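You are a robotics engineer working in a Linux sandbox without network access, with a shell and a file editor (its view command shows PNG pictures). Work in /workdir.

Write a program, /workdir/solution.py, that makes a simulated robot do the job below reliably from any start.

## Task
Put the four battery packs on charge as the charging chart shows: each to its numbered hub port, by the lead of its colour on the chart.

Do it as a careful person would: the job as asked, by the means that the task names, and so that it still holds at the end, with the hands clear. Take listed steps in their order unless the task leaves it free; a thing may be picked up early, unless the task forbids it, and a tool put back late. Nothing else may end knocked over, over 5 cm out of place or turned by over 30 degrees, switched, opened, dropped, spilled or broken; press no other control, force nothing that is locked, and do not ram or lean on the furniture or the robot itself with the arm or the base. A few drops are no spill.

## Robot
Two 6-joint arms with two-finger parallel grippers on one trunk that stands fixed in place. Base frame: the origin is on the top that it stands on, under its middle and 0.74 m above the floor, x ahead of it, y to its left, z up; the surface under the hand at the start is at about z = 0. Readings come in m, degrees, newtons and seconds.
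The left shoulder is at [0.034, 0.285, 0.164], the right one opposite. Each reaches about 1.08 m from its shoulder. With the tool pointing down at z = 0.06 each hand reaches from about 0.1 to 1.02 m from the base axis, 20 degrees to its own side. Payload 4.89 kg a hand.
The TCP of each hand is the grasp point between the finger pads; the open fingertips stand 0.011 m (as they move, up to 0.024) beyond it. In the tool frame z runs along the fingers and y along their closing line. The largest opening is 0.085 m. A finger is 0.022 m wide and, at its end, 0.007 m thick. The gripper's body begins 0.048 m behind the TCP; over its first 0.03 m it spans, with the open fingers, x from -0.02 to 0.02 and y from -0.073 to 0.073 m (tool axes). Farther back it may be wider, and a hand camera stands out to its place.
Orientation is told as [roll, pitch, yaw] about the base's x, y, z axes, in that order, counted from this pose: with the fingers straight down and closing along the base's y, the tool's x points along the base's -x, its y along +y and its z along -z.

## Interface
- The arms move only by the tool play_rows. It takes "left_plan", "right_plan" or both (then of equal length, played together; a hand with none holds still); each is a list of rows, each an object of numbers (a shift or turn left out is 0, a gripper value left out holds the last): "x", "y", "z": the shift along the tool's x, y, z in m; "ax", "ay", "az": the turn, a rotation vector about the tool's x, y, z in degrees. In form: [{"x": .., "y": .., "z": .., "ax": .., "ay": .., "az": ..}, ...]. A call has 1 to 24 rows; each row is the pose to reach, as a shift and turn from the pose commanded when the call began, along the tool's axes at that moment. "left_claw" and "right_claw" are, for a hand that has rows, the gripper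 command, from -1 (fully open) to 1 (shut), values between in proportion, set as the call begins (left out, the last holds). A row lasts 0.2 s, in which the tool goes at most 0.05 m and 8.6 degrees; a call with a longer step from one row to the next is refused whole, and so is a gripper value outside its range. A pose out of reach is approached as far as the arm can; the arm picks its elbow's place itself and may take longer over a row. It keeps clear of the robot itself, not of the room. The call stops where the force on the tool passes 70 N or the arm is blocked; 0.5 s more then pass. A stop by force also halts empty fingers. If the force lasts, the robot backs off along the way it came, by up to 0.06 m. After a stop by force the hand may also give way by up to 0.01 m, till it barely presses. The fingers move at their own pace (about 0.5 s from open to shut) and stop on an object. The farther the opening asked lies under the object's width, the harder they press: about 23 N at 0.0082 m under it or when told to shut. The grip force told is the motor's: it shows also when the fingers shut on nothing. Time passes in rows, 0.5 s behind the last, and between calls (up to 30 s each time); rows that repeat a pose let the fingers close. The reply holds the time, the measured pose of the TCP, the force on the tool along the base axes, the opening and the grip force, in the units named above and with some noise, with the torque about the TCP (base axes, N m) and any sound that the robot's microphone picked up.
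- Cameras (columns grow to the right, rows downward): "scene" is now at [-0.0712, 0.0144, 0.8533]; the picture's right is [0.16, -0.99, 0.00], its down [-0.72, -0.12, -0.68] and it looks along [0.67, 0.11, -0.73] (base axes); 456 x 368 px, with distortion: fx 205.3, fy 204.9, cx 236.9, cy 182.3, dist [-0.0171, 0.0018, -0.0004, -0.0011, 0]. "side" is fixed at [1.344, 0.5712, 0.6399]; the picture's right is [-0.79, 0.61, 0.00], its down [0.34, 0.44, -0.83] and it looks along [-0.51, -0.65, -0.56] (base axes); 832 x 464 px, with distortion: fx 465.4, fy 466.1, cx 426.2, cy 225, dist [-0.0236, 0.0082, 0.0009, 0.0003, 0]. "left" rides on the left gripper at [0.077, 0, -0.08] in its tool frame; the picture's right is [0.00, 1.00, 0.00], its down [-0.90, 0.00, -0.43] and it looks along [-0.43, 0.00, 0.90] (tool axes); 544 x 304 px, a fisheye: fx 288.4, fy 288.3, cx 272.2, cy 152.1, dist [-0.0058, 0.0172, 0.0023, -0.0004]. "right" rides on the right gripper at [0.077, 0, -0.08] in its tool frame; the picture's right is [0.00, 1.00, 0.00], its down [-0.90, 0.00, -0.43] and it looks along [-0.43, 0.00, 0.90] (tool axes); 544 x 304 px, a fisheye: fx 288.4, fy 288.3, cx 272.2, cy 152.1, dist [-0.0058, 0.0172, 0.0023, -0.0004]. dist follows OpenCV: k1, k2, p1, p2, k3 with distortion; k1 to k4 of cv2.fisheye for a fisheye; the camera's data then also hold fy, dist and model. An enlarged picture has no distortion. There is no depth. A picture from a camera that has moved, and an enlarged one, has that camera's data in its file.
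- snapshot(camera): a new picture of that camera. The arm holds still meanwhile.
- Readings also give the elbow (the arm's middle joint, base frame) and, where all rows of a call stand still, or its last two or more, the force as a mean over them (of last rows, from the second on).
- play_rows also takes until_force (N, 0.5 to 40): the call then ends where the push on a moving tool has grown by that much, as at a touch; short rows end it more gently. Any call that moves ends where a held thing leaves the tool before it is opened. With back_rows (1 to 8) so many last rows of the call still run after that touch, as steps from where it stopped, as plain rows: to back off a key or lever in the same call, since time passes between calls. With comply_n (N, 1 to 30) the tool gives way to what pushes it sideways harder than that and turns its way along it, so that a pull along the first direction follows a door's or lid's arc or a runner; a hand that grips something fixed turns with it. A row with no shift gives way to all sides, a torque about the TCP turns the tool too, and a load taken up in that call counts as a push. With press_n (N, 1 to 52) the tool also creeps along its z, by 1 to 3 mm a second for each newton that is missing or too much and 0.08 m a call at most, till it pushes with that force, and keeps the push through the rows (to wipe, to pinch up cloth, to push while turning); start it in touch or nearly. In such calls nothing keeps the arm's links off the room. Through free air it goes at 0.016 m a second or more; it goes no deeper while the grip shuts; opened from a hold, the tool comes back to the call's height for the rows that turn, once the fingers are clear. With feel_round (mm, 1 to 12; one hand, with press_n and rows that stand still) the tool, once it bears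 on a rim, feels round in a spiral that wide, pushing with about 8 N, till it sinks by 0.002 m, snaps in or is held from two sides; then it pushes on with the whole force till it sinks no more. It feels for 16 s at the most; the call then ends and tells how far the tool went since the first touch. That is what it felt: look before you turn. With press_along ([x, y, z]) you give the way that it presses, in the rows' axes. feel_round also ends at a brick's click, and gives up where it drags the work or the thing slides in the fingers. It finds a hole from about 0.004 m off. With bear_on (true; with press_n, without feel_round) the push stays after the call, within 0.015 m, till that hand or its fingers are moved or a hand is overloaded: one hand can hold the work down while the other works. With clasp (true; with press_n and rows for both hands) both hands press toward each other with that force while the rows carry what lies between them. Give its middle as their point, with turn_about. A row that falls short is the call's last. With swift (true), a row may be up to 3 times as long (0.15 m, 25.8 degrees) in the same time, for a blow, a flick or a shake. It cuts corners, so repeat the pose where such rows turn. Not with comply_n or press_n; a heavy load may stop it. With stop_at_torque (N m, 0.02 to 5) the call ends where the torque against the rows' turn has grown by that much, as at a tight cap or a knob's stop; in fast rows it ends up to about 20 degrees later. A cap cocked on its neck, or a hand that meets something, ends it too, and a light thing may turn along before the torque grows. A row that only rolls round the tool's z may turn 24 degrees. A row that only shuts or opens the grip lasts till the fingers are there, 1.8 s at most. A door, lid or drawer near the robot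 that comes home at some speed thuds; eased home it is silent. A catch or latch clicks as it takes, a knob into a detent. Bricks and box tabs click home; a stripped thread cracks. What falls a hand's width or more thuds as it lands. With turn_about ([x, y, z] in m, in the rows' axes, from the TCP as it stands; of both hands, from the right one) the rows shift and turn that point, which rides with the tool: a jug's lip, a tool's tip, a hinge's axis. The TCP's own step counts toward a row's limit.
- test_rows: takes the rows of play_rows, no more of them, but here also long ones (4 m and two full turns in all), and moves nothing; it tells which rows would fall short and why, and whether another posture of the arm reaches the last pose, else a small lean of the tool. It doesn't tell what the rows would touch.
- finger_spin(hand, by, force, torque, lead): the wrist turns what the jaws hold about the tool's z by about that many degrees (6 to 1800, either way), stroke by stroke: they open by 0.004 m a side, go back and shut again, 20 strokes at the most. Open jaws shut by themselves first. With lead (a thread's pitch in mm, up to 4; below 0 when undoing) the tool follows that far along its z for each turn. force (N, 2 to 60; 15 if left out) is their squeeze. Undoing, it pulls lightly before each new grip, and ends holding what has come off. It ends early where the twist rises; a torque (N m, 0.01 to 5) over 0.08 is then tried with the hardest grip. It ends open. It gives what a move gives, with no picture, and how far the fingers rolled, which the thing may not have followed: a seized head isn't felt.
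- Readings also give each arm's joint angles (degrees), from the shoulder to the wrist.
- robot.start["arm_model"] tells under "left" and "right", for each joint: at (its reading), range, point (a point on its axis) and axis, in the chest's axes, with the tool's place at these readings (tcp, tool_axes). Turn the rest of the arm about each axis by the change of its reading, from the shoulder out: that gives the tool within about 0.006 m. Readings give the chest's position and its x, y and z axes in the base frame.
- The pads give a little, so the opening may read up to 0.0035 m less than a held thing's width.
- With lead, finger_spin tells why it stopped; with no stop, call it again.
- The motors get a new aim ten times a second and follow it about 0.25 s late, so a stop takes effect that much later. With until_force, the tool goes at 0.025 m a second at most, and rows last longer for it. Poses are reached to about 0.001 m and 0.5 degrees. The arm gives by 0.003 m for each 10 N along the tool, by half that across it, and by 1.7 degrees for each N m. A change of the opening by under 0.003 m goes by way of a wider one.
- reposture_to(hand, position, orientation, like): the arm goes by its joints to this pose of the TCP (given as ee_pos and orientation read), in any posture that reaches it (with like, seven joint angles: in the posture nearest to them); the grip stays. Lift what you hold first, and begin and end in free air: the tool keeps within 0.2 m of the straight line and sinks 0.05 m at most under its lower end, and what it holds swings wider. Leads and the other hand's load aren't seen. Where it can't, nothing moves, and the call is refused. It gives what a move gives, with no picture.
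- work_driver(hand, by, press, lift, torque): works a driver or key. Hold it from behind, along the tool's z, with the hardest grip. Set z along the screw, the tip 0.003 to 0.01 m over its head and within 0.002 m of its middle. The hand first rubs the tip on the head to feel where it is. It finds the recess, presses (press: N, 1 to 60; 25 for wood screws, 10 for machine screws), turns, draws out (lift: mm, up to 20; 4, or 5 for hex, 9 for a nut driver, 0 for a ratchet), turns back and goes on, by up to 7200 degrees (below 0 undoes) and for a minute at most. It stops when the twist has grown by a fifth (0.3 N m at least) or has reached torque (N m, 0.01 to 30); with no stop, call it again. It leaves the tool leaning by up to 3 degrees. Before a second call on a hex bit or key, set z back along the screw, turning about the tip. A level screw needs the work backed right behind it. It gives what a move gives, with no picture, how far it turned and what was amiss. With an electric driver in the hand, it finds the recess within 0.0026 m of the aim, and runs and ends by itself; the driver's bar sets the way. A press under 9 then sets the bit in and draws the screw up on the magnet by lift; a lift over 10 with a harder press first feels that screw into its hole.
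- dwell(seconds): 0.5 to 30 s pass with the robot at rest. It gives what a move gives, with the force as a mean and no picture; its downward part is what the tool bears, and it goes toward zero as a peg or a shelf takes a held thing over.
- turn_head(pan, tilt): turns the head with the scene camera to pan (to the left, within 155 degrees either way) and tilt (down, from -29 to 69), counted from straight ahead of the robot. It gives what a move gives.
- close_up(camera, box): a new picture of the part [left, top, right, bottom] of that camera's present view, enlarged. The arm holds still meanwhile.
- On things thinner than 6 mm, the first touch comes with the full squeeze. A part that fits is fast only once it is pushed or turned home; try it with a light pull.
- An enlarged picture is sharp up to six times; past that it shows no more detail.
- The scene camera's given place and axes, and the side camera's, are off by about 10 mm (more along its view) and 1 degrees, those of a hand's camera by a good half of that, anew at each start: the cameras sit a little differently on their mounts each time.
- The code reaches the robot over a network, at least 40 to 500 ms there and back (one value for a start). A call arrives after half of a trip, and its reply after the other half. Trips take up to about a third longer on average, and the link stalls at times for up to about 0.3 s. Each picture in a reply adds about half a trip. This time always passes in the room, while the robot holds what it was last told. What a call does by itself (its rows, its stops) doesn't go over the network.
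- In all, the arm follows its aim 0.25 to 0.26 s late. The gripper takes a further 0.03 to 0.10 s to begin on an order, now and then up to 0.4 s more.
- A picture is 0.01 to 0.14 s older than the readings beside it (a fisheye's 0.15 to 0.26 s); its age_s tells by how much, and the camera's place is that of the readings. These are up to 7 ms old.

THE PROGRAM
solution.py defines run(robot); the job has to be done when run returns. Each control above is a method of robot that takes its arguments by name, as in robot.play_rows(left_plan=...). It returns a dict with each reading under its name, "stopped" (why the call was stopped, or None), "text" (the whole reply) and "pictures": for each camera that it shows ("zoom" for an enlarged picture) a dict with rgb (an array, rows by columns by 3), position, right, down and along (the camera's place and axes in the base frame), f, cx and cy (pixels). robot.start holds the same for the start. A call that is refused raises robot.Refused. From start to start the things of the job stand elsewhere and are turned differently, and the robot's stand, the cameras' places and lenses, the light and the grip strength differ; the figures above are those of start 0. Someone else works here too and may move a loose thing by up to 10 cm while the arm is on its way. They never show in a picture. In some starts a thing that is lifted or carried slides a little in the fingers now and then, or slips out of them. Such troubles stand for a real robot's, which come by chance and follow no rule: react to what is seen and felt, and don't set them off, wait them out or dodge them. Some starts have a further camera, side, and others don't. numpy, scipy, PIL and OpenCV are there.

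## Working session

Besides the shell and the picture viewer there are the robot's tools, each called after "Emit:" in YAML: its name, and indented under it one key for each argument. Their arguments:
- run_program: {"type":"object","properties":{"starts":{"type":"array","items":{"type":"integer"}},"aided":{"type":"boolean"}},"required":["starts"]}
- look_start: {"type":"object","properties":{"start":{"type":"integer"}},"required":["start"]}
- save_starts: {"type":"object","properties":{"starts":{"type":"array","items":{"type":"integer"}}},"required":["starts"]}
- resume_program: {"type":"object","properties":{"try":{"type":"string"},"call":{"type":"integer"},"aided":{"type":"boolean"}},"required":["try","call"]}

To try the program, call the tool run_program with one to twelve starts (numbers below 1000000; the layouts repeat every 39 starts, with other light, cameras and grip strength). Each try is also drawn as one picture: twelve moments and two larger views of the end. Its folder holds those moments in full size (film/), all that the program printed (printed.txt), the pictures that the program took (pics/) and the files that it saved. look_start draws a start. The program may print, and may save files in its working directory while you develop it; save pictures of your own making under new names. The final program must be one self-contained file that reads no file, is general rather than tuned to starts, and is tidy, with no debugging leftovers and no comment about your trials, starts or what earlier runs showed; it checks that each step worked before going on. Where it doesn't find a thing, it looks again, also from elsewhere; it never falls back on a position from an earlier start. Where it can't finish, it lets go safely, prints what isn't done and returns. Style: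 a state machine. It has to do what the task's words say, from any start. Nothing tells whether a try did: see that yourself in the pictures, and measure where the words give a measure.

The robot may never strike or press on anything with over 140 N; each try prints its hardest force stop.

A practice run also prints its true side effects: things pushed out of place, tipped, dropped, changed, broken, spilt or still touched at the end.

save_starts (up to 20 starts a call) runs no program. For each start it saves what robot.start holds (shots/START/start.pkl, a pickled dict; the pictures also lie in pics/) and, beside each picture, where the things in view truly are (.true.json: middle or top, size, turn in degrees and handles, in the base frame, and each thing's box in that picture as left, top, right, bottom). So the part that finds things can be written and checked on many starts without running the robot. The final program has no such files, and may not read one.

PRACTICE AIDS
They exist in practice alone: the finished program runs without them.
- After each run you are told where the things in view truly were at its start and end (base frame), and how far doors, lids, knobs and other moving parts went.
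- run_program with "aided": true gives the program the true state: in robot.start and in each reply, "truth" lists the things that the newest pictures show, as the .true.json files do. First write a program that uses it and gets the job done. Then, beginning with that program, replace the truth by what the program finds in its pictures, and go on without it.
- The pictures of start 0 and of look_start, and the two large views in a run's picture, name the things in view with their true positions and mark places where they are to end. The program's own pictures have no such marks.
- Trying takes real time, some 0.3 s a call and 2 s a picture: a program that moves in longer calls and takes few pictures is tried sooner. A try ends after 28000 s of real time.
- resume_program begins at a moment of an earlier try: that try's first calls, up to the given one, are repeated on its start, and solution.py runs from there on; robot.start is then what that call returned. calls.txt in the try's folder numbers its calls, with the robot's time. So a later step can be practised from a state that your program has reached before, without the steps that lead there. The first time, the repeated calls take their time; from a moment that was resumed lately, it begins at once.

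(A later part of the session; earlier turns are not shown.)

Emit:
run_program:
  starts: [273,274,275,276,277,278,279,280,281,282,283,284]

```text
start 273: the program ran to its end; ended at 866 s after 555 calls; force stops 0; side effects: none; picture: runs/035_start273/film.png
truly, at the start (base frame, m): green lead middle [0.982, -0.126, 0.002]; large green plug middle [0.853, -0.075, 0.005], turned 95.0 degrees; small green plug middle [0.864, -0.199, 0.004], turned 95.0 degrees; red lead middle [0.914, -0.327, 0.002]; large red plug middle [0.777, -0.31, 0.005], turned 110.0 degrees; small red plug middle [0.82, -0.427, 0.004], turned 110.0 degrees; yellow lead middle [0.978, 0.205, 0.002]; large yellow plug middle [0.843, 0.233, 0.005], turned 52.0 degrees; small yellow plug middle [0.92, 0.33, 0.004], turned 52.0 degrees; blue lead middle [0.92, 0.066, 0.002]; large blue plug middle [0.801, -0.003, 0.005], turned 93.0 degrees; small blue plug middle [0.794, 0.12, 0.004], turned 93.0 degrees; charging chart middle [0.471, -0.021, 0.133], turned 92.0 degrees; battery pack middle [0.66, 0.15, 0.028], turned 90.0 degrees; battery pack middle [0.66, 0.26, 0.028], turned 90.0 degrees; battery pack middle [0.66, -0.25, 0.028], turned 90.0 degrees
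truly, at the end (base frame, m): green lead middle [0.852, -0.22, 0.013]; large green plug middle [0.744, -0.104, 0.028], turned 90.0 degrees; small green plug middle [0.744, -0.36, 0.028], turned 90.0 degrees; red lead middle [0.854, -0.162, 0.014]; large red plug middle [0.744, -0.032, 0.028], turned 90.0 degrees; small red plug middle [0.744, -0.25, 0.028], turned 90.0 degrees; yellow lead middle [0.859, 0.039, 0.013]; large yellow plug middle [0.744, -0.068, 0.028], turned 90.0 degrees; small yellow plug middle [0.744, 0.151, 0.028], turned 90.0 degrees; blue lead middle [0.859, 0.152, 0.013]; large blue plug middle [0.744, 0.04, 0.028], turned 90.0 degrees; small blue plug middle [0.744, 0.26, 0.028], turned 90.0 degrees; battery pack middle [0.66, -0.25, 0.028], turned 90.0 degrees; battery pack middle [0.66, 0.26, 0.028], turned 90.0 degrees; battery pack middle [0.66, -0.36, 0.028], turned 90.0 degrees; battery pack middle [0.66, 0.15, 0.028], turned 90.0 degrees
truly, parts that move: brown snack box left back ear turns from 90 (shut) to 0 (open) degrees: 0 at the start, 0 to 0 on the way, 0 at the end; brown snack box left side turns from 90 (shut) to 0 (open) degrees: 0 at the start, 0 to 0 on the way, 0 at the end; brown snack box left front ear turns from 90 (shut) to 0 (open) degrees: -0 at the start, -0 to -0 on the way, -0 at the end
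chart: pack A by the green lead to port 2, pack B by the red lead to port 4, pack C by the yellow lead to port 3, pack D by the blue lead to port 6
all packs are on charge as the chart shows

start 274: the program ran to its end; ended at 826 s after 565 calls; force stops 0; side effects: none; picture: runs/035_start274/film.png
truly, at the start (base frame, m): green lead middle [0.969, -0.076, 0.002]; large green plug middle [0.835, -0.042, 0.005], turned 102.0 degrees; small green plug middle [0.862, -0.163, 0.004], turned 102.0 degrees; red lead middle [0.969, -0.342, 0.002]; large red plug middle [0.835, -0.304, 0.005], turned 101.0 degrees; small red plug middle [0.859, -0.426, 0.004], turned 101.0 degrees; yellow lead middle [0.903, 0.336, 0.002]; large yellow plug middle [0.818, 0.227, 0.005], turned 115.0 degrees; small yellow plug middle [0.765, 0.339, 0.004], turned 115.0 degrees; blue lead middle [0.946, 0.111, 0.002]; large blue plug middle [0.844, 0.018, 0.005], turned 106.0 degrees; small blue plug middle [0.81, 0.137, 0.004], turned 106.0 degrees; battery pack middle [0.66, 0.26, 0.028], turned 90.0 degrees; battery pack middle [0.66, 0.15, 0.028], turned 90.0 degrees; battery pack middle [0.66, -0.25, 0.028], turned 90.0 degrees; battery pack middle [0.66, -0.36, 0.028], turned 90.0 degrees
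truly, at the end (base frame, m): green lead middle [0.852, -0.221, 0.012]; large green plug middle [0.744, -0.104, 0.028], turned 90.0 degrees; small green plug middle [0.744, -0.361, 0.028], turned 90.0 degrees; red lead middle [0.855, -0.16, 0.014]; large red plug middle [0.744, -0.032, 0.028], turned 90.0 degrees; small red plug middle [0.744, -0.25, 0.028], turned 90.0 degrees; yellow lead middle [0.86, 0.04, 0.014]; large yellow plug middle [0.744, -0.068, 0.028], turned 90.0 degrees; small yellow plug middle [0.744, 0.15, 0.028], turned 90.0 degrees; blue lead middle [0.859, 0.152, 0.012]; large blue plug middle [0.744, 0.04, 0.028], turned 90.0 degrees; small blue plug middle [0.744, 0.26, 0.028], turned 90.0 degrees; battery pack middle [0.66, 0.26, 0.028], turned 90.0 degrees; battery pack middle [0.66, -0.25, 0.028], turned 90.0 degrees; battery pack middle [0.659, -0.36, 0.028], turned 90.0 degrees; battery pack middle [0.66, 0.15, 0.028], turned 90.0 degrees
truly, parts that move: brown snack box left back ear turns from 90 (shut) to 0 (open) degrees: 0 at the start, 0 to 0 on the way, 0 at the end; brown snack box left side turns from 90 (shut) to 0 (open) degrees: 0 at the start, 0 to 0 on the way, 0 at the end
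chart: pack A by the green lead to port 2, pack B by the red lead to port 4, pack C by the yellow lead to port 3, pack D by the blue lead to port 6
all packs are on charge as the chart shows

start 275: the program ran to its end; ended at 1002 s after 585 calls; force stops 0; side effects: none; picture: runs/035_start275/film.png
truly, at the start (base frame, m): green lead middle [0.962, -0.172, 0.002]; large green plug middle [0.876, -0.064, 0.005], turned 65.0 degrees; small green plug middle [0.824, -0.176, 0.004], turned 65.0 degrees; red lead middle [0.928, -0.361, 0.002]; large red plug middle [0.829, -0.265, 0.005], turned 73.0 degrees; small red plug middle [0.792, -0.383, 0.004], turned 73.0 degrees; yellow lead middle [0.978, 0.289, 0.002]; large yellow plug middle [0.874, 0.197, 0.005], turned 105.0 degrees; small yellow plug middle [0.843, 0.317, 0.004], turned 105.0 degrees; blue lead middle [0.939, 0.145, 0.002]; large blue plug middle [0.858, 0.037, 0.005], turned 120.0 degrees; small blue plug middle [0.797, 0.145, 0.004], turned 120.0 degrees; battery pack middle [0.66, 0.26, 0.028], turned 90.0 degrees; battery pack middle [0.66, 0.15, 0.028], turned 90.0 degrees; battery pack middle [0.66, -0.25, 0.028], turned 90.0 degrees; battery pack middle [0.66, -0.36, 0.028], turned 90.0 degrees
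truly, at the end (base frame, m): green lead middle [0.853, -0.221, 0.015]; large green plug middle [0.744, -0.104, 0.028], turned 90.0 degrees; small green plug middle [0.744, -0.36, 0.028], turned 90.0 degrees; red lead middle [0.855, -0.158, 0.011]; large red plug middle [0.744, -0.032, 0.028], turned 90.0 degrees; small red plug middle [0.744, -0.25, 0.028], turned 90.0 degrees; yellow lead middle [0.855, 0.064, 0.015]; large yellow plug middle [0.744, -0.068, 0.028], turned 90.0 degrees; small yellow plug middle [0.744, 0.15, 0.028], turned 90.0 degrees; blue lead middle [0.854, 0.126, 0.012]; large blue plug middle [0.744, 0.04, 0.028], turned 90.0 degrees; small blue plug middle [0.744, 0.26, 0.028], turned 90.0 degrees; battery pack middle [0.66, -0.25, 0.028], turned 90.0 degrees; battery pack middle [0.66, 0.26, 0.028], turned 90.0 degrees; battery pack middle [0.66, -0.36, 0.028], turned 90.0 degrees; charging chart middle [0.461, -0.05, 0.133], turned 90.0 degrees
truly, parts that move: brown snack box left back ear turns from 90 (shut) to 0 (open) degrees: 0 at the start, 0 to 0 on the way, 0 at the end; brown snack box left side turns from 90 (shut) to 0 (open) degrees: 0 at the start, 0 to 0 on the way, 0 at the end
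chart: pack A by the green lead to port 2, pack B by the red lead to port 4, pack C by the yellow lead to port 3, pack D by the blue lead to port 6
all packs are on charge as the chart shows

start 276: the program ran to its end; ended at 1148 s after 608 calls; force stops 0; side effects: none; picture: runs/035_start276/film.png
truly, at the start (base frame, m): green lead middle [0.95, -0.226, 0.003]; large green plug middle [0.872, -0.113, 0.005], turned 59.0 degrees; small green plug middle [0.813, -0.22, 0.004], turned 62.0 degrees; red lead middle [0.902, -0.339, 0.003]; large red plug middle [0.781, -0.272, 0.005], turned 84.0 degrees; small red plug middle [0.776, -0.394, 0.004], turned 85.0 degrees; yellow lead middle [0.972, 0.249, 0.002]; large yellow plug middle [0.834, 0.249, 0.005], turned 63.0 degrees; small yellow plug middle [0.89, 0.36, 0.004], turned 63.0 degrees; blue lead middle [0.924, -0.029, 0.002]; large blue plug middle [0.786, -0.033, 0.005], turned 65.0 degrees; small blue plug middle [0.839, 0.079, 0.004], turned 65.0 degrees; battery pack middle [0.66, -0.25, 0.028], turned 90.0 degrees; battery pack middle [0.66, -0.36, 0.028], turned 90.0 degrees; charging chart middle [0.469, -0.01, 0.133], turned 92.0 degrees; battery pack middle [0.66, 0.15, 0.028], turned 90.0 degrees
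truly, at the end (base frame, m): green lead middle [0.854, -0.234, 0.012]; large green plug middle [0.744, -0.104, 0.028], turned 89.0 degrees; small green plug middle [0.744, -0.36, 0.028], turned 90.0 degrees; red lead middle [0.86, -0.141, 0.013]; large red plug middle [0.744, -0.032, 0.028], turned 90.0 degrees; small red plug middle [0.744, -0.249, 0.028], turned 90.0 degrees; yellow lead middle [0.859, 0.045, 0.013]; large yellow plug middle [0.744, -0.068, 0.028], turned 90.0 degrees; small yellow plug middle [0.744, 0.151, 0.028], turned 90.0 degrees; blue lead middle [0.86, 0.149, 0.012]; large blue plug middle [0.744, 0.04, 0.028], turned 90.0 degrees; small blue plug middle [0.744, 0.26, 0.027], turned 90.0 degrees; battery pack middle [0.66, 0.26, 0.028], turned 90.0 degrees; battery pack middle [0.66, -0.25, 0.028], turned 90.0 degrees; battery pack middle [0.66, -0.36, 0.028], turned 90.0 degrees; battery pack middle [0.66, 0.15, 0.028], turned 90.0 degrees
truly, parts that move: brown snack box left back ear turns from 90 (shut) to 0 (open) degrees: 0 at the start, 0 to 0 on the way, 0 at the end; brown snack box left side turns from 90 (shut) to 0 (open) degrees: 0 at the start, 0 to 0 on the way, 0 at the end; brown snack box left front ear turns from 90 (shut) to 0 (open) degrees: -0 at the start, -0 to -0 on the way, -0 at the end
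chart: pack A by the green lead to port 2, pack B by the red lead to port 4, pack C by the yellow lead to port 3, pack D by the blue lead to port 6
all packs are on charge as the chart shows

start 277: the program ran to its end; ended at 1041 s after 614 calls; force stops 0; side effects: none; picture: runs/035_start277/film.png
truly, at the start (base frame, m): green lead middle [0.941, -0.096, 0.002]; large green plug middle [0.813, -0.096, 0.005], turned 127.0 degrees; small green plug middle [0.855, -0.214, 0.004], turned 117.0 degrees; red lead middle [0.96, -0.363, 0.002]; large red plug middle [0.865, -0.263, 0.005], turned 70.0 degrees; small red plug middle [0.823, -0.379, 0.004], turned 70.0 degrees; yellow lead middle [0.899, 0.345, 0.002]; large yellow plug middle [0.798, 0.251, 0.005], turned 106.0 degrees; small yellow plug middle [0.763, 0.37, 0.004], turned 106.0 degrees; blue lead middle [0.975, 0.041, 0.003]; large blue plug middle [0.905, -0.095, 0.005], turned 132.0 degrees; small blue plug middle [0.839, 0.045, 0.004], turned 117.0 degrees; battery pack middle [0.66, 0.15, 0.028], turned 90.0 degrees; battery pack middle [0.66, 0.26, 0.028], turned 90.0 degrees; charging chart middle [0.47, -0.086, 0.133], turned 91.0 degrees; battery pack middle [0.66, -0.25, 0.028], turned 90.0 degrees
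truly, at the end (base frame, m): green lead middle [0.854, -0.23, 0.012]; large green plug middle [0.744, -0.104, 0.028], turned 90.0 degrees; small green plug middle [0.744, -0.36, 0.028], turned 90.0 degrees; red lead middle [0.853, -0.157, 0.016]; large red plug middle [0.744, -0.032, 0.028], turned 90.0 degrees; small red plug middle [0.744, -0.25, 0.028], turned 90.0 degrees; yellow lead middle [0.849, 0.069, 0.013]; large yellow plug middle [0.744, -0.068, 0.028], turned 90.0 degrees; small yellow plug middle [0.744, 0.15, 0.028], turned 90.0 degrees; blue lead middle [0.857, 0.14, 0.013]; large blue plug middle [0.744, 0.04, 0.028], turned 90.0 degrees; small blue plug middle [0.744, 0.26, 0.028], turned 90.0 degrees; charging chart middle [0.47, -0.086, 0.133], turned 91.0 degrees; battery pack middle [0.66, 0.26, 0.028], turned 90.0 degrees; battery pack middle [0.659, -0.25, 0.028], turned 90.0 degrees; battery pack middle [0.659, -0.36, 0.028], turned 90.0 degrees
truly, parts that move: brown snack box left back ear turns from 90 (shut) to 0 (open) degrees: 0 at the start, 0 to 0 on the way, 0 at the end; brown snack box left side turns from 90 (shut) to 0 (open) degrees: 0 at the start, 0 to 0 on the way, 0 at the end
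chart: pack A by the green lead to port 2, pack B by the red lead to port 4, pack C by the yellow lead to port 3, pack D by the blue lead to port 6
all packs are on charge as the chart shows

start 278: the program ran to its end; ended at 943 s after 619 calls; force stops 0; side effects: none; picture: runs/035_start278/film.png
truly, at the start (base frame, m): green lead middle [0.944, -0.129, 0.002]; large green plug middle [0.833, -0.048, 0.005], turned 81.0 degrees; small green plug middle [0.813, -0.17, 0.004], turned 81.0 degrees; red lead middle [1.029, -0.32, 0.001]; large red plug middle [0.914, -0.243, 0.005], turned 83.0 degrees; small red plug middle [0.9, -0.366, 0.004], turned 83.0 degrees; yellow lead middle [0.919, 0.355, 0.002]; large yellow plug middle [0.827, 0.252, 0.005], turned 111.0 degrees; small yellow plug middle [0.782, 0.368, 0.004], turned 111.0 degrees; blue lead middle [0.906, 0.095, 0.002]; large blue plug middle [0.775, 0.052, 0.005], turned 81.0 degrees; small blue plug middle [0.794, 0.174, 0.004], turned 81.0 degrees; battery pack middle [0.66, -0.25, 0.028], turned 90.0 degrees; battery pack middle [0.66, -0.36, 0.028], turned 90.0 degrees; battery pack middle [0.66, 0.15, 0.028], turned 90.0 degrees; charging chart middle [0.47, -0.052, 0.133], turned 92.0 degrees
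truly, at the end (base frame, m): green lead middle [0.854, -0.234, 0.013]; large green plug middle [0.744, -0.104, 0.028], turned 90.0 degrees; small green plug middle [0.744, -0.36, 0.028], turned 90.0 degrees; red lead middle [0.859, -0.139, 0.012]; large red plug middle [0.744, -0.032, 0.028], turned 90.0 degrees; small red plug middle [0.744, -0.25, 0.028], turned 90.0 degrees; yellow lead middle [0.86, 0.044, 0.014]; large yellow plug middle [0.744, -0.068, 0.028], turned 90.0 degrees; small yellow plug middle [0.744, 0.15, 0.028], turned 90.0 degrees; blue lead middle [0.859, 0.144, 0.012]; large blue plug middle [0.744, 0.04, 0.028], turned 90.0 degrees; small blue plug middle [0.744, 0.26, 0.028], turned 90.0 degrees; battery pack middle [0.66, 0.26, 0.028], turned 90.0 degrees; battery pack middle [0.659, -0.25, 0.028], turned 90.0 degrees; charging chart middle [0.47, -0.052, 0.133], turned 92.0 degrees; battery pack middle [0.659, -0.36, 0.028], turned 90.0 degrees
truly, parts that move: brown snack box left back ear turns from 90 (shut) to 0 (open) degrees: 0 at the start, 0 to 0 on the way, 0 at the end; brown snack box left side turns from 90 (shut) to 0 (open) degrees: 0 at the start, 0 to 0 on the way, 0 at the end; brown snack box left front ear turns from 90 (shut) to 0 (open) degrees: -0 at the start, -0 to -0 on the way, -0 at the end
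chart: pack A by the green lead to port 2, pack B by the red lead to port 4, pack C by the yellow lead to port 3, pack D by the blue lead to port 6
all packs are on charge as the chart shows

start 279: the program ran to its end; ended at 1125 s after 660 calls; force stops 0; side effects: none; picture: runs/035_start279/film.png
truly, at the start (base frame, m): green lead middle [0.917, -0.129, 0.002]; large green plug middle [0.796, -0.062, 0.005], turned 88.0 degrees; small green plug middle [0.791, -0.186, 0.004], turned 88.0 degrees; red lead middle [0.997, -0.319, 0.002]; large red plug middle [0.859, -0.305, 0.005], turned 111.0 degrees; small red plug middle [0.904, -0.421, 0.004], turned 111.0 degrees; yellow lead middle [0.99, 0.184, 0.002]; large yellow plug middle [0.882, 0.099, 0.005], turned 106.0 degrees; small yellow plug middle [0.857, 0.219, 0.004], turned 102.0 degrees; blue lead middle [0.919, 0.16, 0.003]; large blue plug middle [0.835, 0.063, 0.005], turned 107.0 degrees; small blue plug middle [0.771, 0.179, 0.004], turned 102.0 degrees; battery pack middle [0.66, -0.36, 0.028], turned 90.0 degrees; battery pack middle [0.66, -0.25, 0.028], turned 90.0 degrees; battery pack middle [0.66, 0.26, 0.028], turned 90.0 degrees; battery pack middle [0.66, 0.15, 0.028], turned 90.0 degrees
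truly, at the end (base frame, m): green lead middle [0.854, -0.234, 0.013]; large green plug middle [0.744, -0.104, 0.028], turned 90.0 degrees; small green plug middle [0.744, -0.36, 0.028], turned 90.0 degrees; red lead middle [0.859, -0.139, 0.012]; large red plug middle [0.744, -0.032, 0.028], turned 90.0 degrees; small red plug middle [0.744, -0.25, 0.028], turned 90.0 degrees; yellow lead middle [0.854, 0.065, 0.014]; large yellow plug middle [0.744, -0.068, 0.028], turned 90.0 degrees; small yellow plug middle [0.744, 0.15, 0.028], turned 90.0 degrees; blue lead middle [0.848, 0.119, 0.014]; large blue plug middle [0.744, 0.04, 0.028], turned 90.0 degrees; small blue plug middle [0.744, 0.26, 0.028], turned 90.0 degrees; charging chart middle [0.47, -0.075, 0.133], turned 92.0 degrees; battery pack middle [0.659, -0.25, 0.028], turned 90.0 degrees; battery pack middle [0.66, 0.26, 0.028], turned 90.0 degrees; battery pack middle [0.659, -0.36, 0.028], turned 90.0 degrees
truly, parts that move: brown snack box left back ear turns from 90 (shut) to 0 (open) degrees: 0 at the start, 0 to 0 on the way, 0 at the end; brown snack box left side turns from 90 (shut) to 0 (open) degrees: 0 at the start, 0 to 0 on the way, 0 at the end
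chart: pack A by the green lead to port 2, pack B by the red lead to port 4, pack C by the yellow lead to port 3, pack D by the blue lead to port 6
all packs are on charge as the chart shows

start 280: the program ran to its end; ended at 798 s after 554 calls; force stops 0; side effects: none; picture: runs/035_start280/film.png
truly, at the start (base frame, m): green lead middle [0.927, -0.206, 0.002]; large green plug middle [0.838, -0.099, 0.005], turned 66.0 degrees; small green plug middle [0.789, -0.213, 0.004], turned 66.0 degrees; red lead middle [0.964, -0.344, 0.002]; large red plug middle [0.826, -0.347, 0.005], turned 118.0 degrees; small red plug middle [0.884, -0.457, 0.004], turned 118.0 degrees; yellow lead middle [0.893, 0.328, 0.002]; large yellow plug middle [0.775, 0.257, 0.005], turned 94.0 degrees; small yellow plug middle [0.766, 0.38, 0.004], turned 94.0 degrees; blue lead middle [0.913, 0.074, 0.002]; large blue plug middle [0.776, 0.055, 0.005], turned 71.0 degrees; small blue plug middle [0.816, 0.172, 0.004], turned 71.0 degrees; battery pack middle [0.66, -0.25, 0.028], turned 90.0 degrees; battery pack middle [0.66, -0.36, 0.028], turned 90.0 degrees; charging chart middle [0.461, -0.05, 0.133], turned 90.0 degrees; battery pack middle [0.66, 0.15, 0.028], turned 90.0 degrees
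truly, at the end (base frame, m): green lead middle [0.854, -0.229, 0.012]; large green plug middle [0.744, -0.104, 0.028], turned 90.0 degrees; small green plug middle [0.744, -0.36, 0.028], turned 90.0 degrees; red lead middle [0.86, -0.144, 0.012]; large red plug middle [0.744, -0.032, 0.028], turned 90.0 degrees; small red plug middle [0.744, -0.25, 0.028], turned 90.0 degrees; yellow lead middle [0.86, 0.045, 0.014]; large yellow plug middle [0.744, -0.068, 0.028], turned 90.0 degrees; small yellow plug middle [0.744, 0.151, 0.028], turned 90.0 degrees; blue lead middle [0.859, 0.145, 0.012]; large blue plug middle [0.744, 0.04, 0.028], turned 90.0 degrees; small blue plug middle [0.744, 0.26, 0.028], turned 90.0 degrees; battery pack middle [0.66, 0.26, 0.028], turned 90.0 degrees; battery pack middle [0.66, -0.25, 0.028], turned 90.0 degrees; battery pack middle [0.66, -0.36, 0.028], turned 90.0 degrees; charging chart middle [0.461, -0.05, 0.133], turned 90.0 degrees
truly, parts that move: brown snack box left back ear turns from 90 (shut) to 0 (open) degrees: 0 at the start, 0 to 0 on the way, 0 at the end; brown snack box left side turns from 90 (shut) to 0 (open) degrees: 0 at the start, 0 to 0 on the way, 0 at the end
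chart: pack A by the green lead to port 2, pack B by the red lead to port 4, pack C by the yellow lead to port 3, pack D by the blue lead to port 6
all packs are on charge as the chart shows

start 281: the program ran to its end; ended at 1167 s after 649 calls; force stops 0; side effects: none; picture: runs/035_start281/film.png
truly, at the start (base frame, m): green lead middle [0.995, -0.171, 0.003]; large green plug middle [0.872, -0.108, 0.005], turned 89.0 degrees; small green plug middle [0.871, -0.232, 0.004], turned 89.0 degrees; red lead middle [1.038, -0.368, 0.0]; large red plug middle [0.921, -0.296, 0.005], turned 85.0 degrees; small red plug middle [0.911, -0.42, 0.004], turned 85.0 degrees; yellow lead middle [0.903, 0.249, 0.002]; large yellow plug middle [0.782, 0.181, 0.005], turned 93.0 degrees; small yellow plug middle [0.777, 0.305, 0.004], turned 93.0 degrees; blue lead middle [1.003, -0.116, 0.002]; large blue plug middle [0.876, -0.172, 0.005], turned 87.0 degrees; small blue plug middle [0.884, -0.048, 0.004], turned 87.0 degrees; charging chart middle [0.476, -0.087, 0.133], turned 90.0 degrees; battery pack middle [0.66, -0.3, 0.028], turned 90.0 degrees; battery pack middle [0.66, 0.21, 0.028], turned 90.0 degrees; battery pack middle [0.66, -0.41, 0.028], turned 90.0 degrees
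truly, at the end (base frame, m): green lead middle [0.849, -0.263, 0.013]; large green plug middle [0.744, -0.154, 0.028], turned 90.0 degrees; small green plug middle [0.744, -0.41, 0.028], turned 90.0 degrees; red lead middle [0.854, -0.216, 0.014]; large red plug middle [0.744, -0.082, 0.028], turned 90.0 degrees; small red plug middle [0.744, -0.3, 0.028], turned 90.0 degrees; yellow lead middle [0.855, 0.009, 0.011]; large yellow plug middle [0.744, -0.118, 0.028], turned 90.0 degrees; small yellow plug middle [0.744, 0.1, 0.028], turned 90.0 degrees; blue lead middle [0.855, 0.08, 0.015]; large blue plug middle [0.744, -0.01, 0.028], turned 90.0 degrees; small blue plug middle [0.744, 0.21, 0.028], turned 90.0 degrees; charging chart middle [0.476, -0.087, 0.133], turned 90.0 degrees; battery pack middle [0.659, -0.3, 0.028], turned 90.0 degrees; battery pack middle [0.66, 0.21, 0.028], turned 90.0 degrees; battery pack middle [0.659, -0.41, 0.028], turned 90.0 degrees
truly, parts that move: brown snack box left back ear turns from 90 (shut) to 0 (open) degrees: 0 at the start, 0 to 0 on the way, 0 at the end; brown snack box left side turns from 90 (shut) to 0 (open) degrees: 0 at the start, 0 to 0 on the way, 0 at the end; brown snack box left front ear turns from 90 (shut) to 0 (open) degrees: -0 at the start, -0 to -0 on the way, -0 at the end
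chart: pack A by the green lead to port 2, pack B by the red lead to port 4, pack C by the yellow lead to port 3, pack D by the blue lead to port 6
all packs are on charge as the chart shows

start 282: the program ran to its end; ended at 997 s after 593 calls; force stops 0; side effects: none; picture: runs/035_start282/film.png
truly, at the start (base frame, m): green lead middle [0.915, -0.224, 0.003]; large green plug middle [0.804, -0.157, 0.005], turned 79.0 degrees; small green plug middle [0.78, -0.279, 0.004], turned 79.0 degrees; red lead middle [1.024, -0.419, 0.001]; large red plug middle [0.969, -0.292, 0.005], turned 50.0 degrees; small red plug middle [0.89, -0.388, 0.004], turned 50.0 degrees; yellow lead middle [0.999, 0.334, 0.002]; large yellow plug middle [0.934, 0.212, 0.005], turned 125.0 degrees; small yellow plug middle [0.863, 0.313, 0.004], turned 125.0 degrees; blue lead middle [0.933, -0.094, 0.002]; large blue plug middle [0.794, -0.087, 0.005], turned 61.0 degrees; small blue plug middle [0.856, 0.021, 0.004], turned 61.0 degrees; battery pack middle [0.66, -0.25, 0.028], turned 90.0 degrees; charging chart middle [0.467, -0.032, 0.133], turned 89.0 degrees; battery pack middle [0.66, 0.26, 0.028], turned 90.0 degrees; battery pack middle [0.66, -0.36, 0.028], turned 90.0 degrees
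truly, at the end (base frame, m): green lead middle [0.854, -0.224, 0.013]; large green plug middle [0.744, -0.104, 0.028], turned 90.0 degrees; small green plug middle [0.744, -0.36, 0.028], turned 90.0 degrees; red lead middle [0.86, -0.142, 0.014]; large red plug middle [0.744, -0.033, 0.028], turned 90.0 degrees; small red plug middle [0.744, -0.249, 0.028], turned 90.0 degrees; yellow lead middle [0.854, 0.065, 0.015]; large yellow plug middle [0.744, -0.068, 0.028], turned 90.0 degrees; small yellow plug middle [0.744, 0.151, 0.028], turned 90.0 degrees; blue lead middle [0.854, 0.128, 0.012]; large blue plug middle [0.744, 0.04, 0.028], turned 90.0 degrees; small blue plug middle [0.744, 0.26, 0.028], turned 90.0 degrees; battery pack middle [0.66, -0.25, 0.028], turned 90.0 degrees; battery pack middle [0.66, 0.26, 0.028], turned 90.0 degrees; battery pack middle [0.659, -0.36, 0.028], turned 90.0 degrees; battery pack middle [0.66, 0.15, 0.028], turned 90.0 degrees
truly, parts that move: brown snack box left back ear turns from 90 (shut) to 0 (open) degrees: 0 at the start, 0 to 0 on the way, 0 at the end; brown snack box left side turns from 90 (shut) to 0 (open) degrees: 0 at the start, 0 to 0 on the way, 0 at the end
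chart: pack A by the green lead to port 2, pack B by the red lead to port 4, pack C by the yellow lead to port 3, pack D by the blue lead to port 6
all packs are on charge as the chart shows

start 283: the program ran to its end; ended at 985 s after 662 calls; force stops 0; side effects: none; picture: runs/035_start283/film.png
truly, at the start (base frame, m): green lead middle [0.903, -0.217, 0.002]; large green plug middle [0.797, -0.129, 0.005], turned 77.0 degrees; small green plug middle [0.769, -0.25, 0.004], turned 77.0 degrees; red lead middle [1.001, -0.379, 0.002]; large red plug middle [0.883, -0.307, 0.005], turned 85.0 degrees; small red plug middle [0.873, -0.431, 0.004], turned 85.0 degrees; yellow lead middle [0.972, 0.138, 0.002]; large yellow plug middle [0.843, 0.087, 0.005], turned 85.0 degrees; small yellow plug middle [0.855, 0.211, 0.004], turned 85.0 degrees; blue lead middle [0.931, 0.005, 0.002]; large blue plug middle [0.821, -0.078, 0.005], turned 100.0 degrees; small blue plug middle [0.799, 0.044, 0.004], turned 100.0 degrees; battery pack middle [0.66, -0.25, 0.028], turned 90.0 degrees; battery pack middle [0.66, -0.36, 0.028], turned 90.0 degrees; battery pack middle [0.66, 0.26, 0.028], turned 90.0 degrees; battery pack middle [0.66, 0.15, 0.028], turned 90.0 degrees
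truly, at the end (base frame, m): green lead middle [0.854, -0.23, 0.012]; large green plug middle [0.744, -0.104, 0.028], turned 90.0 degrees; small green plug middle [0.744, -0.36, 0.028], turned 90.0 degrees; red lead middle [0.86, -0.144, 0.012]; large red plug middle [0.744, -0.032, 0.028], turned 90.0 degrees; small red plug middle [0.744, -0.249, 0.028], turned 90.0 degrees; yellow lead middle [0.86, 0.044, 0.014]; large yellow plug middle [0.744, -0.068, 0.028], turned 90.0 degrees; small yellow plug middle [0.744, 0.15, 0.028], turned 90.0 degrees; blue lead middle [0.859, 0.145, 0.012]; large blue plug middle [0.744, 0.04, 0.028], turned 90.0 degrees; small blue plug middle [0.744, 0.26, 0.028], turned 90.0 degrees; battery pack middle [0.66, -0.25, 0.028], turned 90.0 degrees; battery pack middle [0.66, 0.26, 0.028], turned 90.0 degrees; charging chart middle [0.474, -0.058, 0.133], turned 90.0 degrees; battery pack middle [0.659, -0.36, 0.028], turned 90.0 degrees
truly, parts that move: brown snack box left side turns from 90 (shut) to 0 (open) degrees: 0 at the start, 0 to 0 on the way, 0 at the end; brown snack box left back ear turns from 90 (shut) to 0 (open) degrees: 0 at the start, 0 to 0 on the way, 0 at the end
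chart: pack A by the green lead to port 2, pack B by the red lead to port 4, pack C by the yellow lead to port 3, pack D by the blue lead to port 6
all packs are on charge as the chart shows

start 284: the program ran to its end; ended at 891 s after 571 calls; force stops 0; side effects: none; picture: runs/035_start284/film.png
truly, at the start (base frame, m): green lead middle [0.942, -0.213, 0.002]; large green plug middle [0.825, -0.139, 0.005], turned 85.0 degrees; small green plug middle [0.813, -0.263, 0.004], turned 85.0 degrees; red lead middle [0.984, -0.411, 0.002]; large red plug middle [0.864, -0.342, 0.005], turned 87.0 degrees; small red plug middle [0.857, -0.466, 0.004], turned 87.0 degrees; yellow lead middle [0.975, 0.322, 0.002]; large yellow plug middle [0.9, 0.206, 0.005], turned 120.0 degrees; small yellow plug middle [0.837, 0.313, 0.004], turned 120.0 degrees; blue lead middle [0.917, -0.003, 0.002]; large blue plug middle [0.781, -0.028, 0.005], turned 73.0 degrees; small blue plug middle [0.816, 0.091, 0.004], turned 73.0 degrees; battery pack middle [0.66, -0.36, 0.028], turned 90.0 degrees; battery pack middle [0.66, -0.25, 0.028], turned 90.0 degrees; battery pack middle [0.66, 0.15, 0.028], turned 90.0 degrees; charging chart middle [0.461, -0.05, 0.133], turned 90.0 degrees
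truly, at the end (base frame, m): green lead middle [0.854, -0.234, 0.012]; large green plug middle [0.744, -0.104, 0.028], turned 90.0 degrees; small green plug middle [0.744, -0.36, 0.028], turned 90.0 degrees; red lead middle [0.86, -0.141, 0.013]; large red plug middle [0.744, -0.032, 0.028], turned 90.0 degrees; small red plug middle [0.744, -0.251, 0.028], turned 90.0 degrees; yellow lead middle [0.859, 0.039, 0.013]; large yellow plug middle [0.744, -0.068, 0.028], turned 90.0 degrees; small yellow plug middle [0.744, 0.15, 0.028], turned 90.0 degrees; blue lead middle [0.86, 0.151, 0.013]; large blue plug middle [0.744, 0.04, 0.028], turned 90.0 degrees; small blue plug middle [0.744, 0.259, 0.028], turned 90.0 degrees; battery pack middle [0.66, -0.25, 0.028], turned 90.0 degrees; battery pack middle [0.66, 0.259, 0.028], turned 90.0 degrees; battery pack middle [0.659, -0.36, 0.028], turned 90.0 degrees; charging chart middle [0.461, -0.05, 0.133], turned 90.0 degrees
truly, parts that move: brown snack box left back ear turns from 90 (shut) to 0 (open) degrees: 0 at the start, 0 to 0 on the way, 0 at the end; brown snack box left side turns from 90 (shut) to 0 (open) degrees: 0 at the start, 0 to 0 on the way, 0 at the end; brown snack box left front ear turns from 90 (shut) to 0 (open) degrees: -0 at the start, -0 to -0 on the way, -0 at the end
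chart: pack A by the green lead to port 2, pack B by the red lead to port 4, pack C by the yellow lead to port 3, pack D by the blue lead to port 6
all packs are on charge as the chart shows
```

```bash
cd /workdir && cmp solution.py main.py && cmp solution.py old/main_034.py && cmp solution.py runs/035_start284/solution.py && echo "deliverable = tested version"; ls runs/035_start281/film | tail -4
```

```text
deliverable = tested version
08_686s.png
09_944s.png
10_1050s.png
11_1167s.png
```

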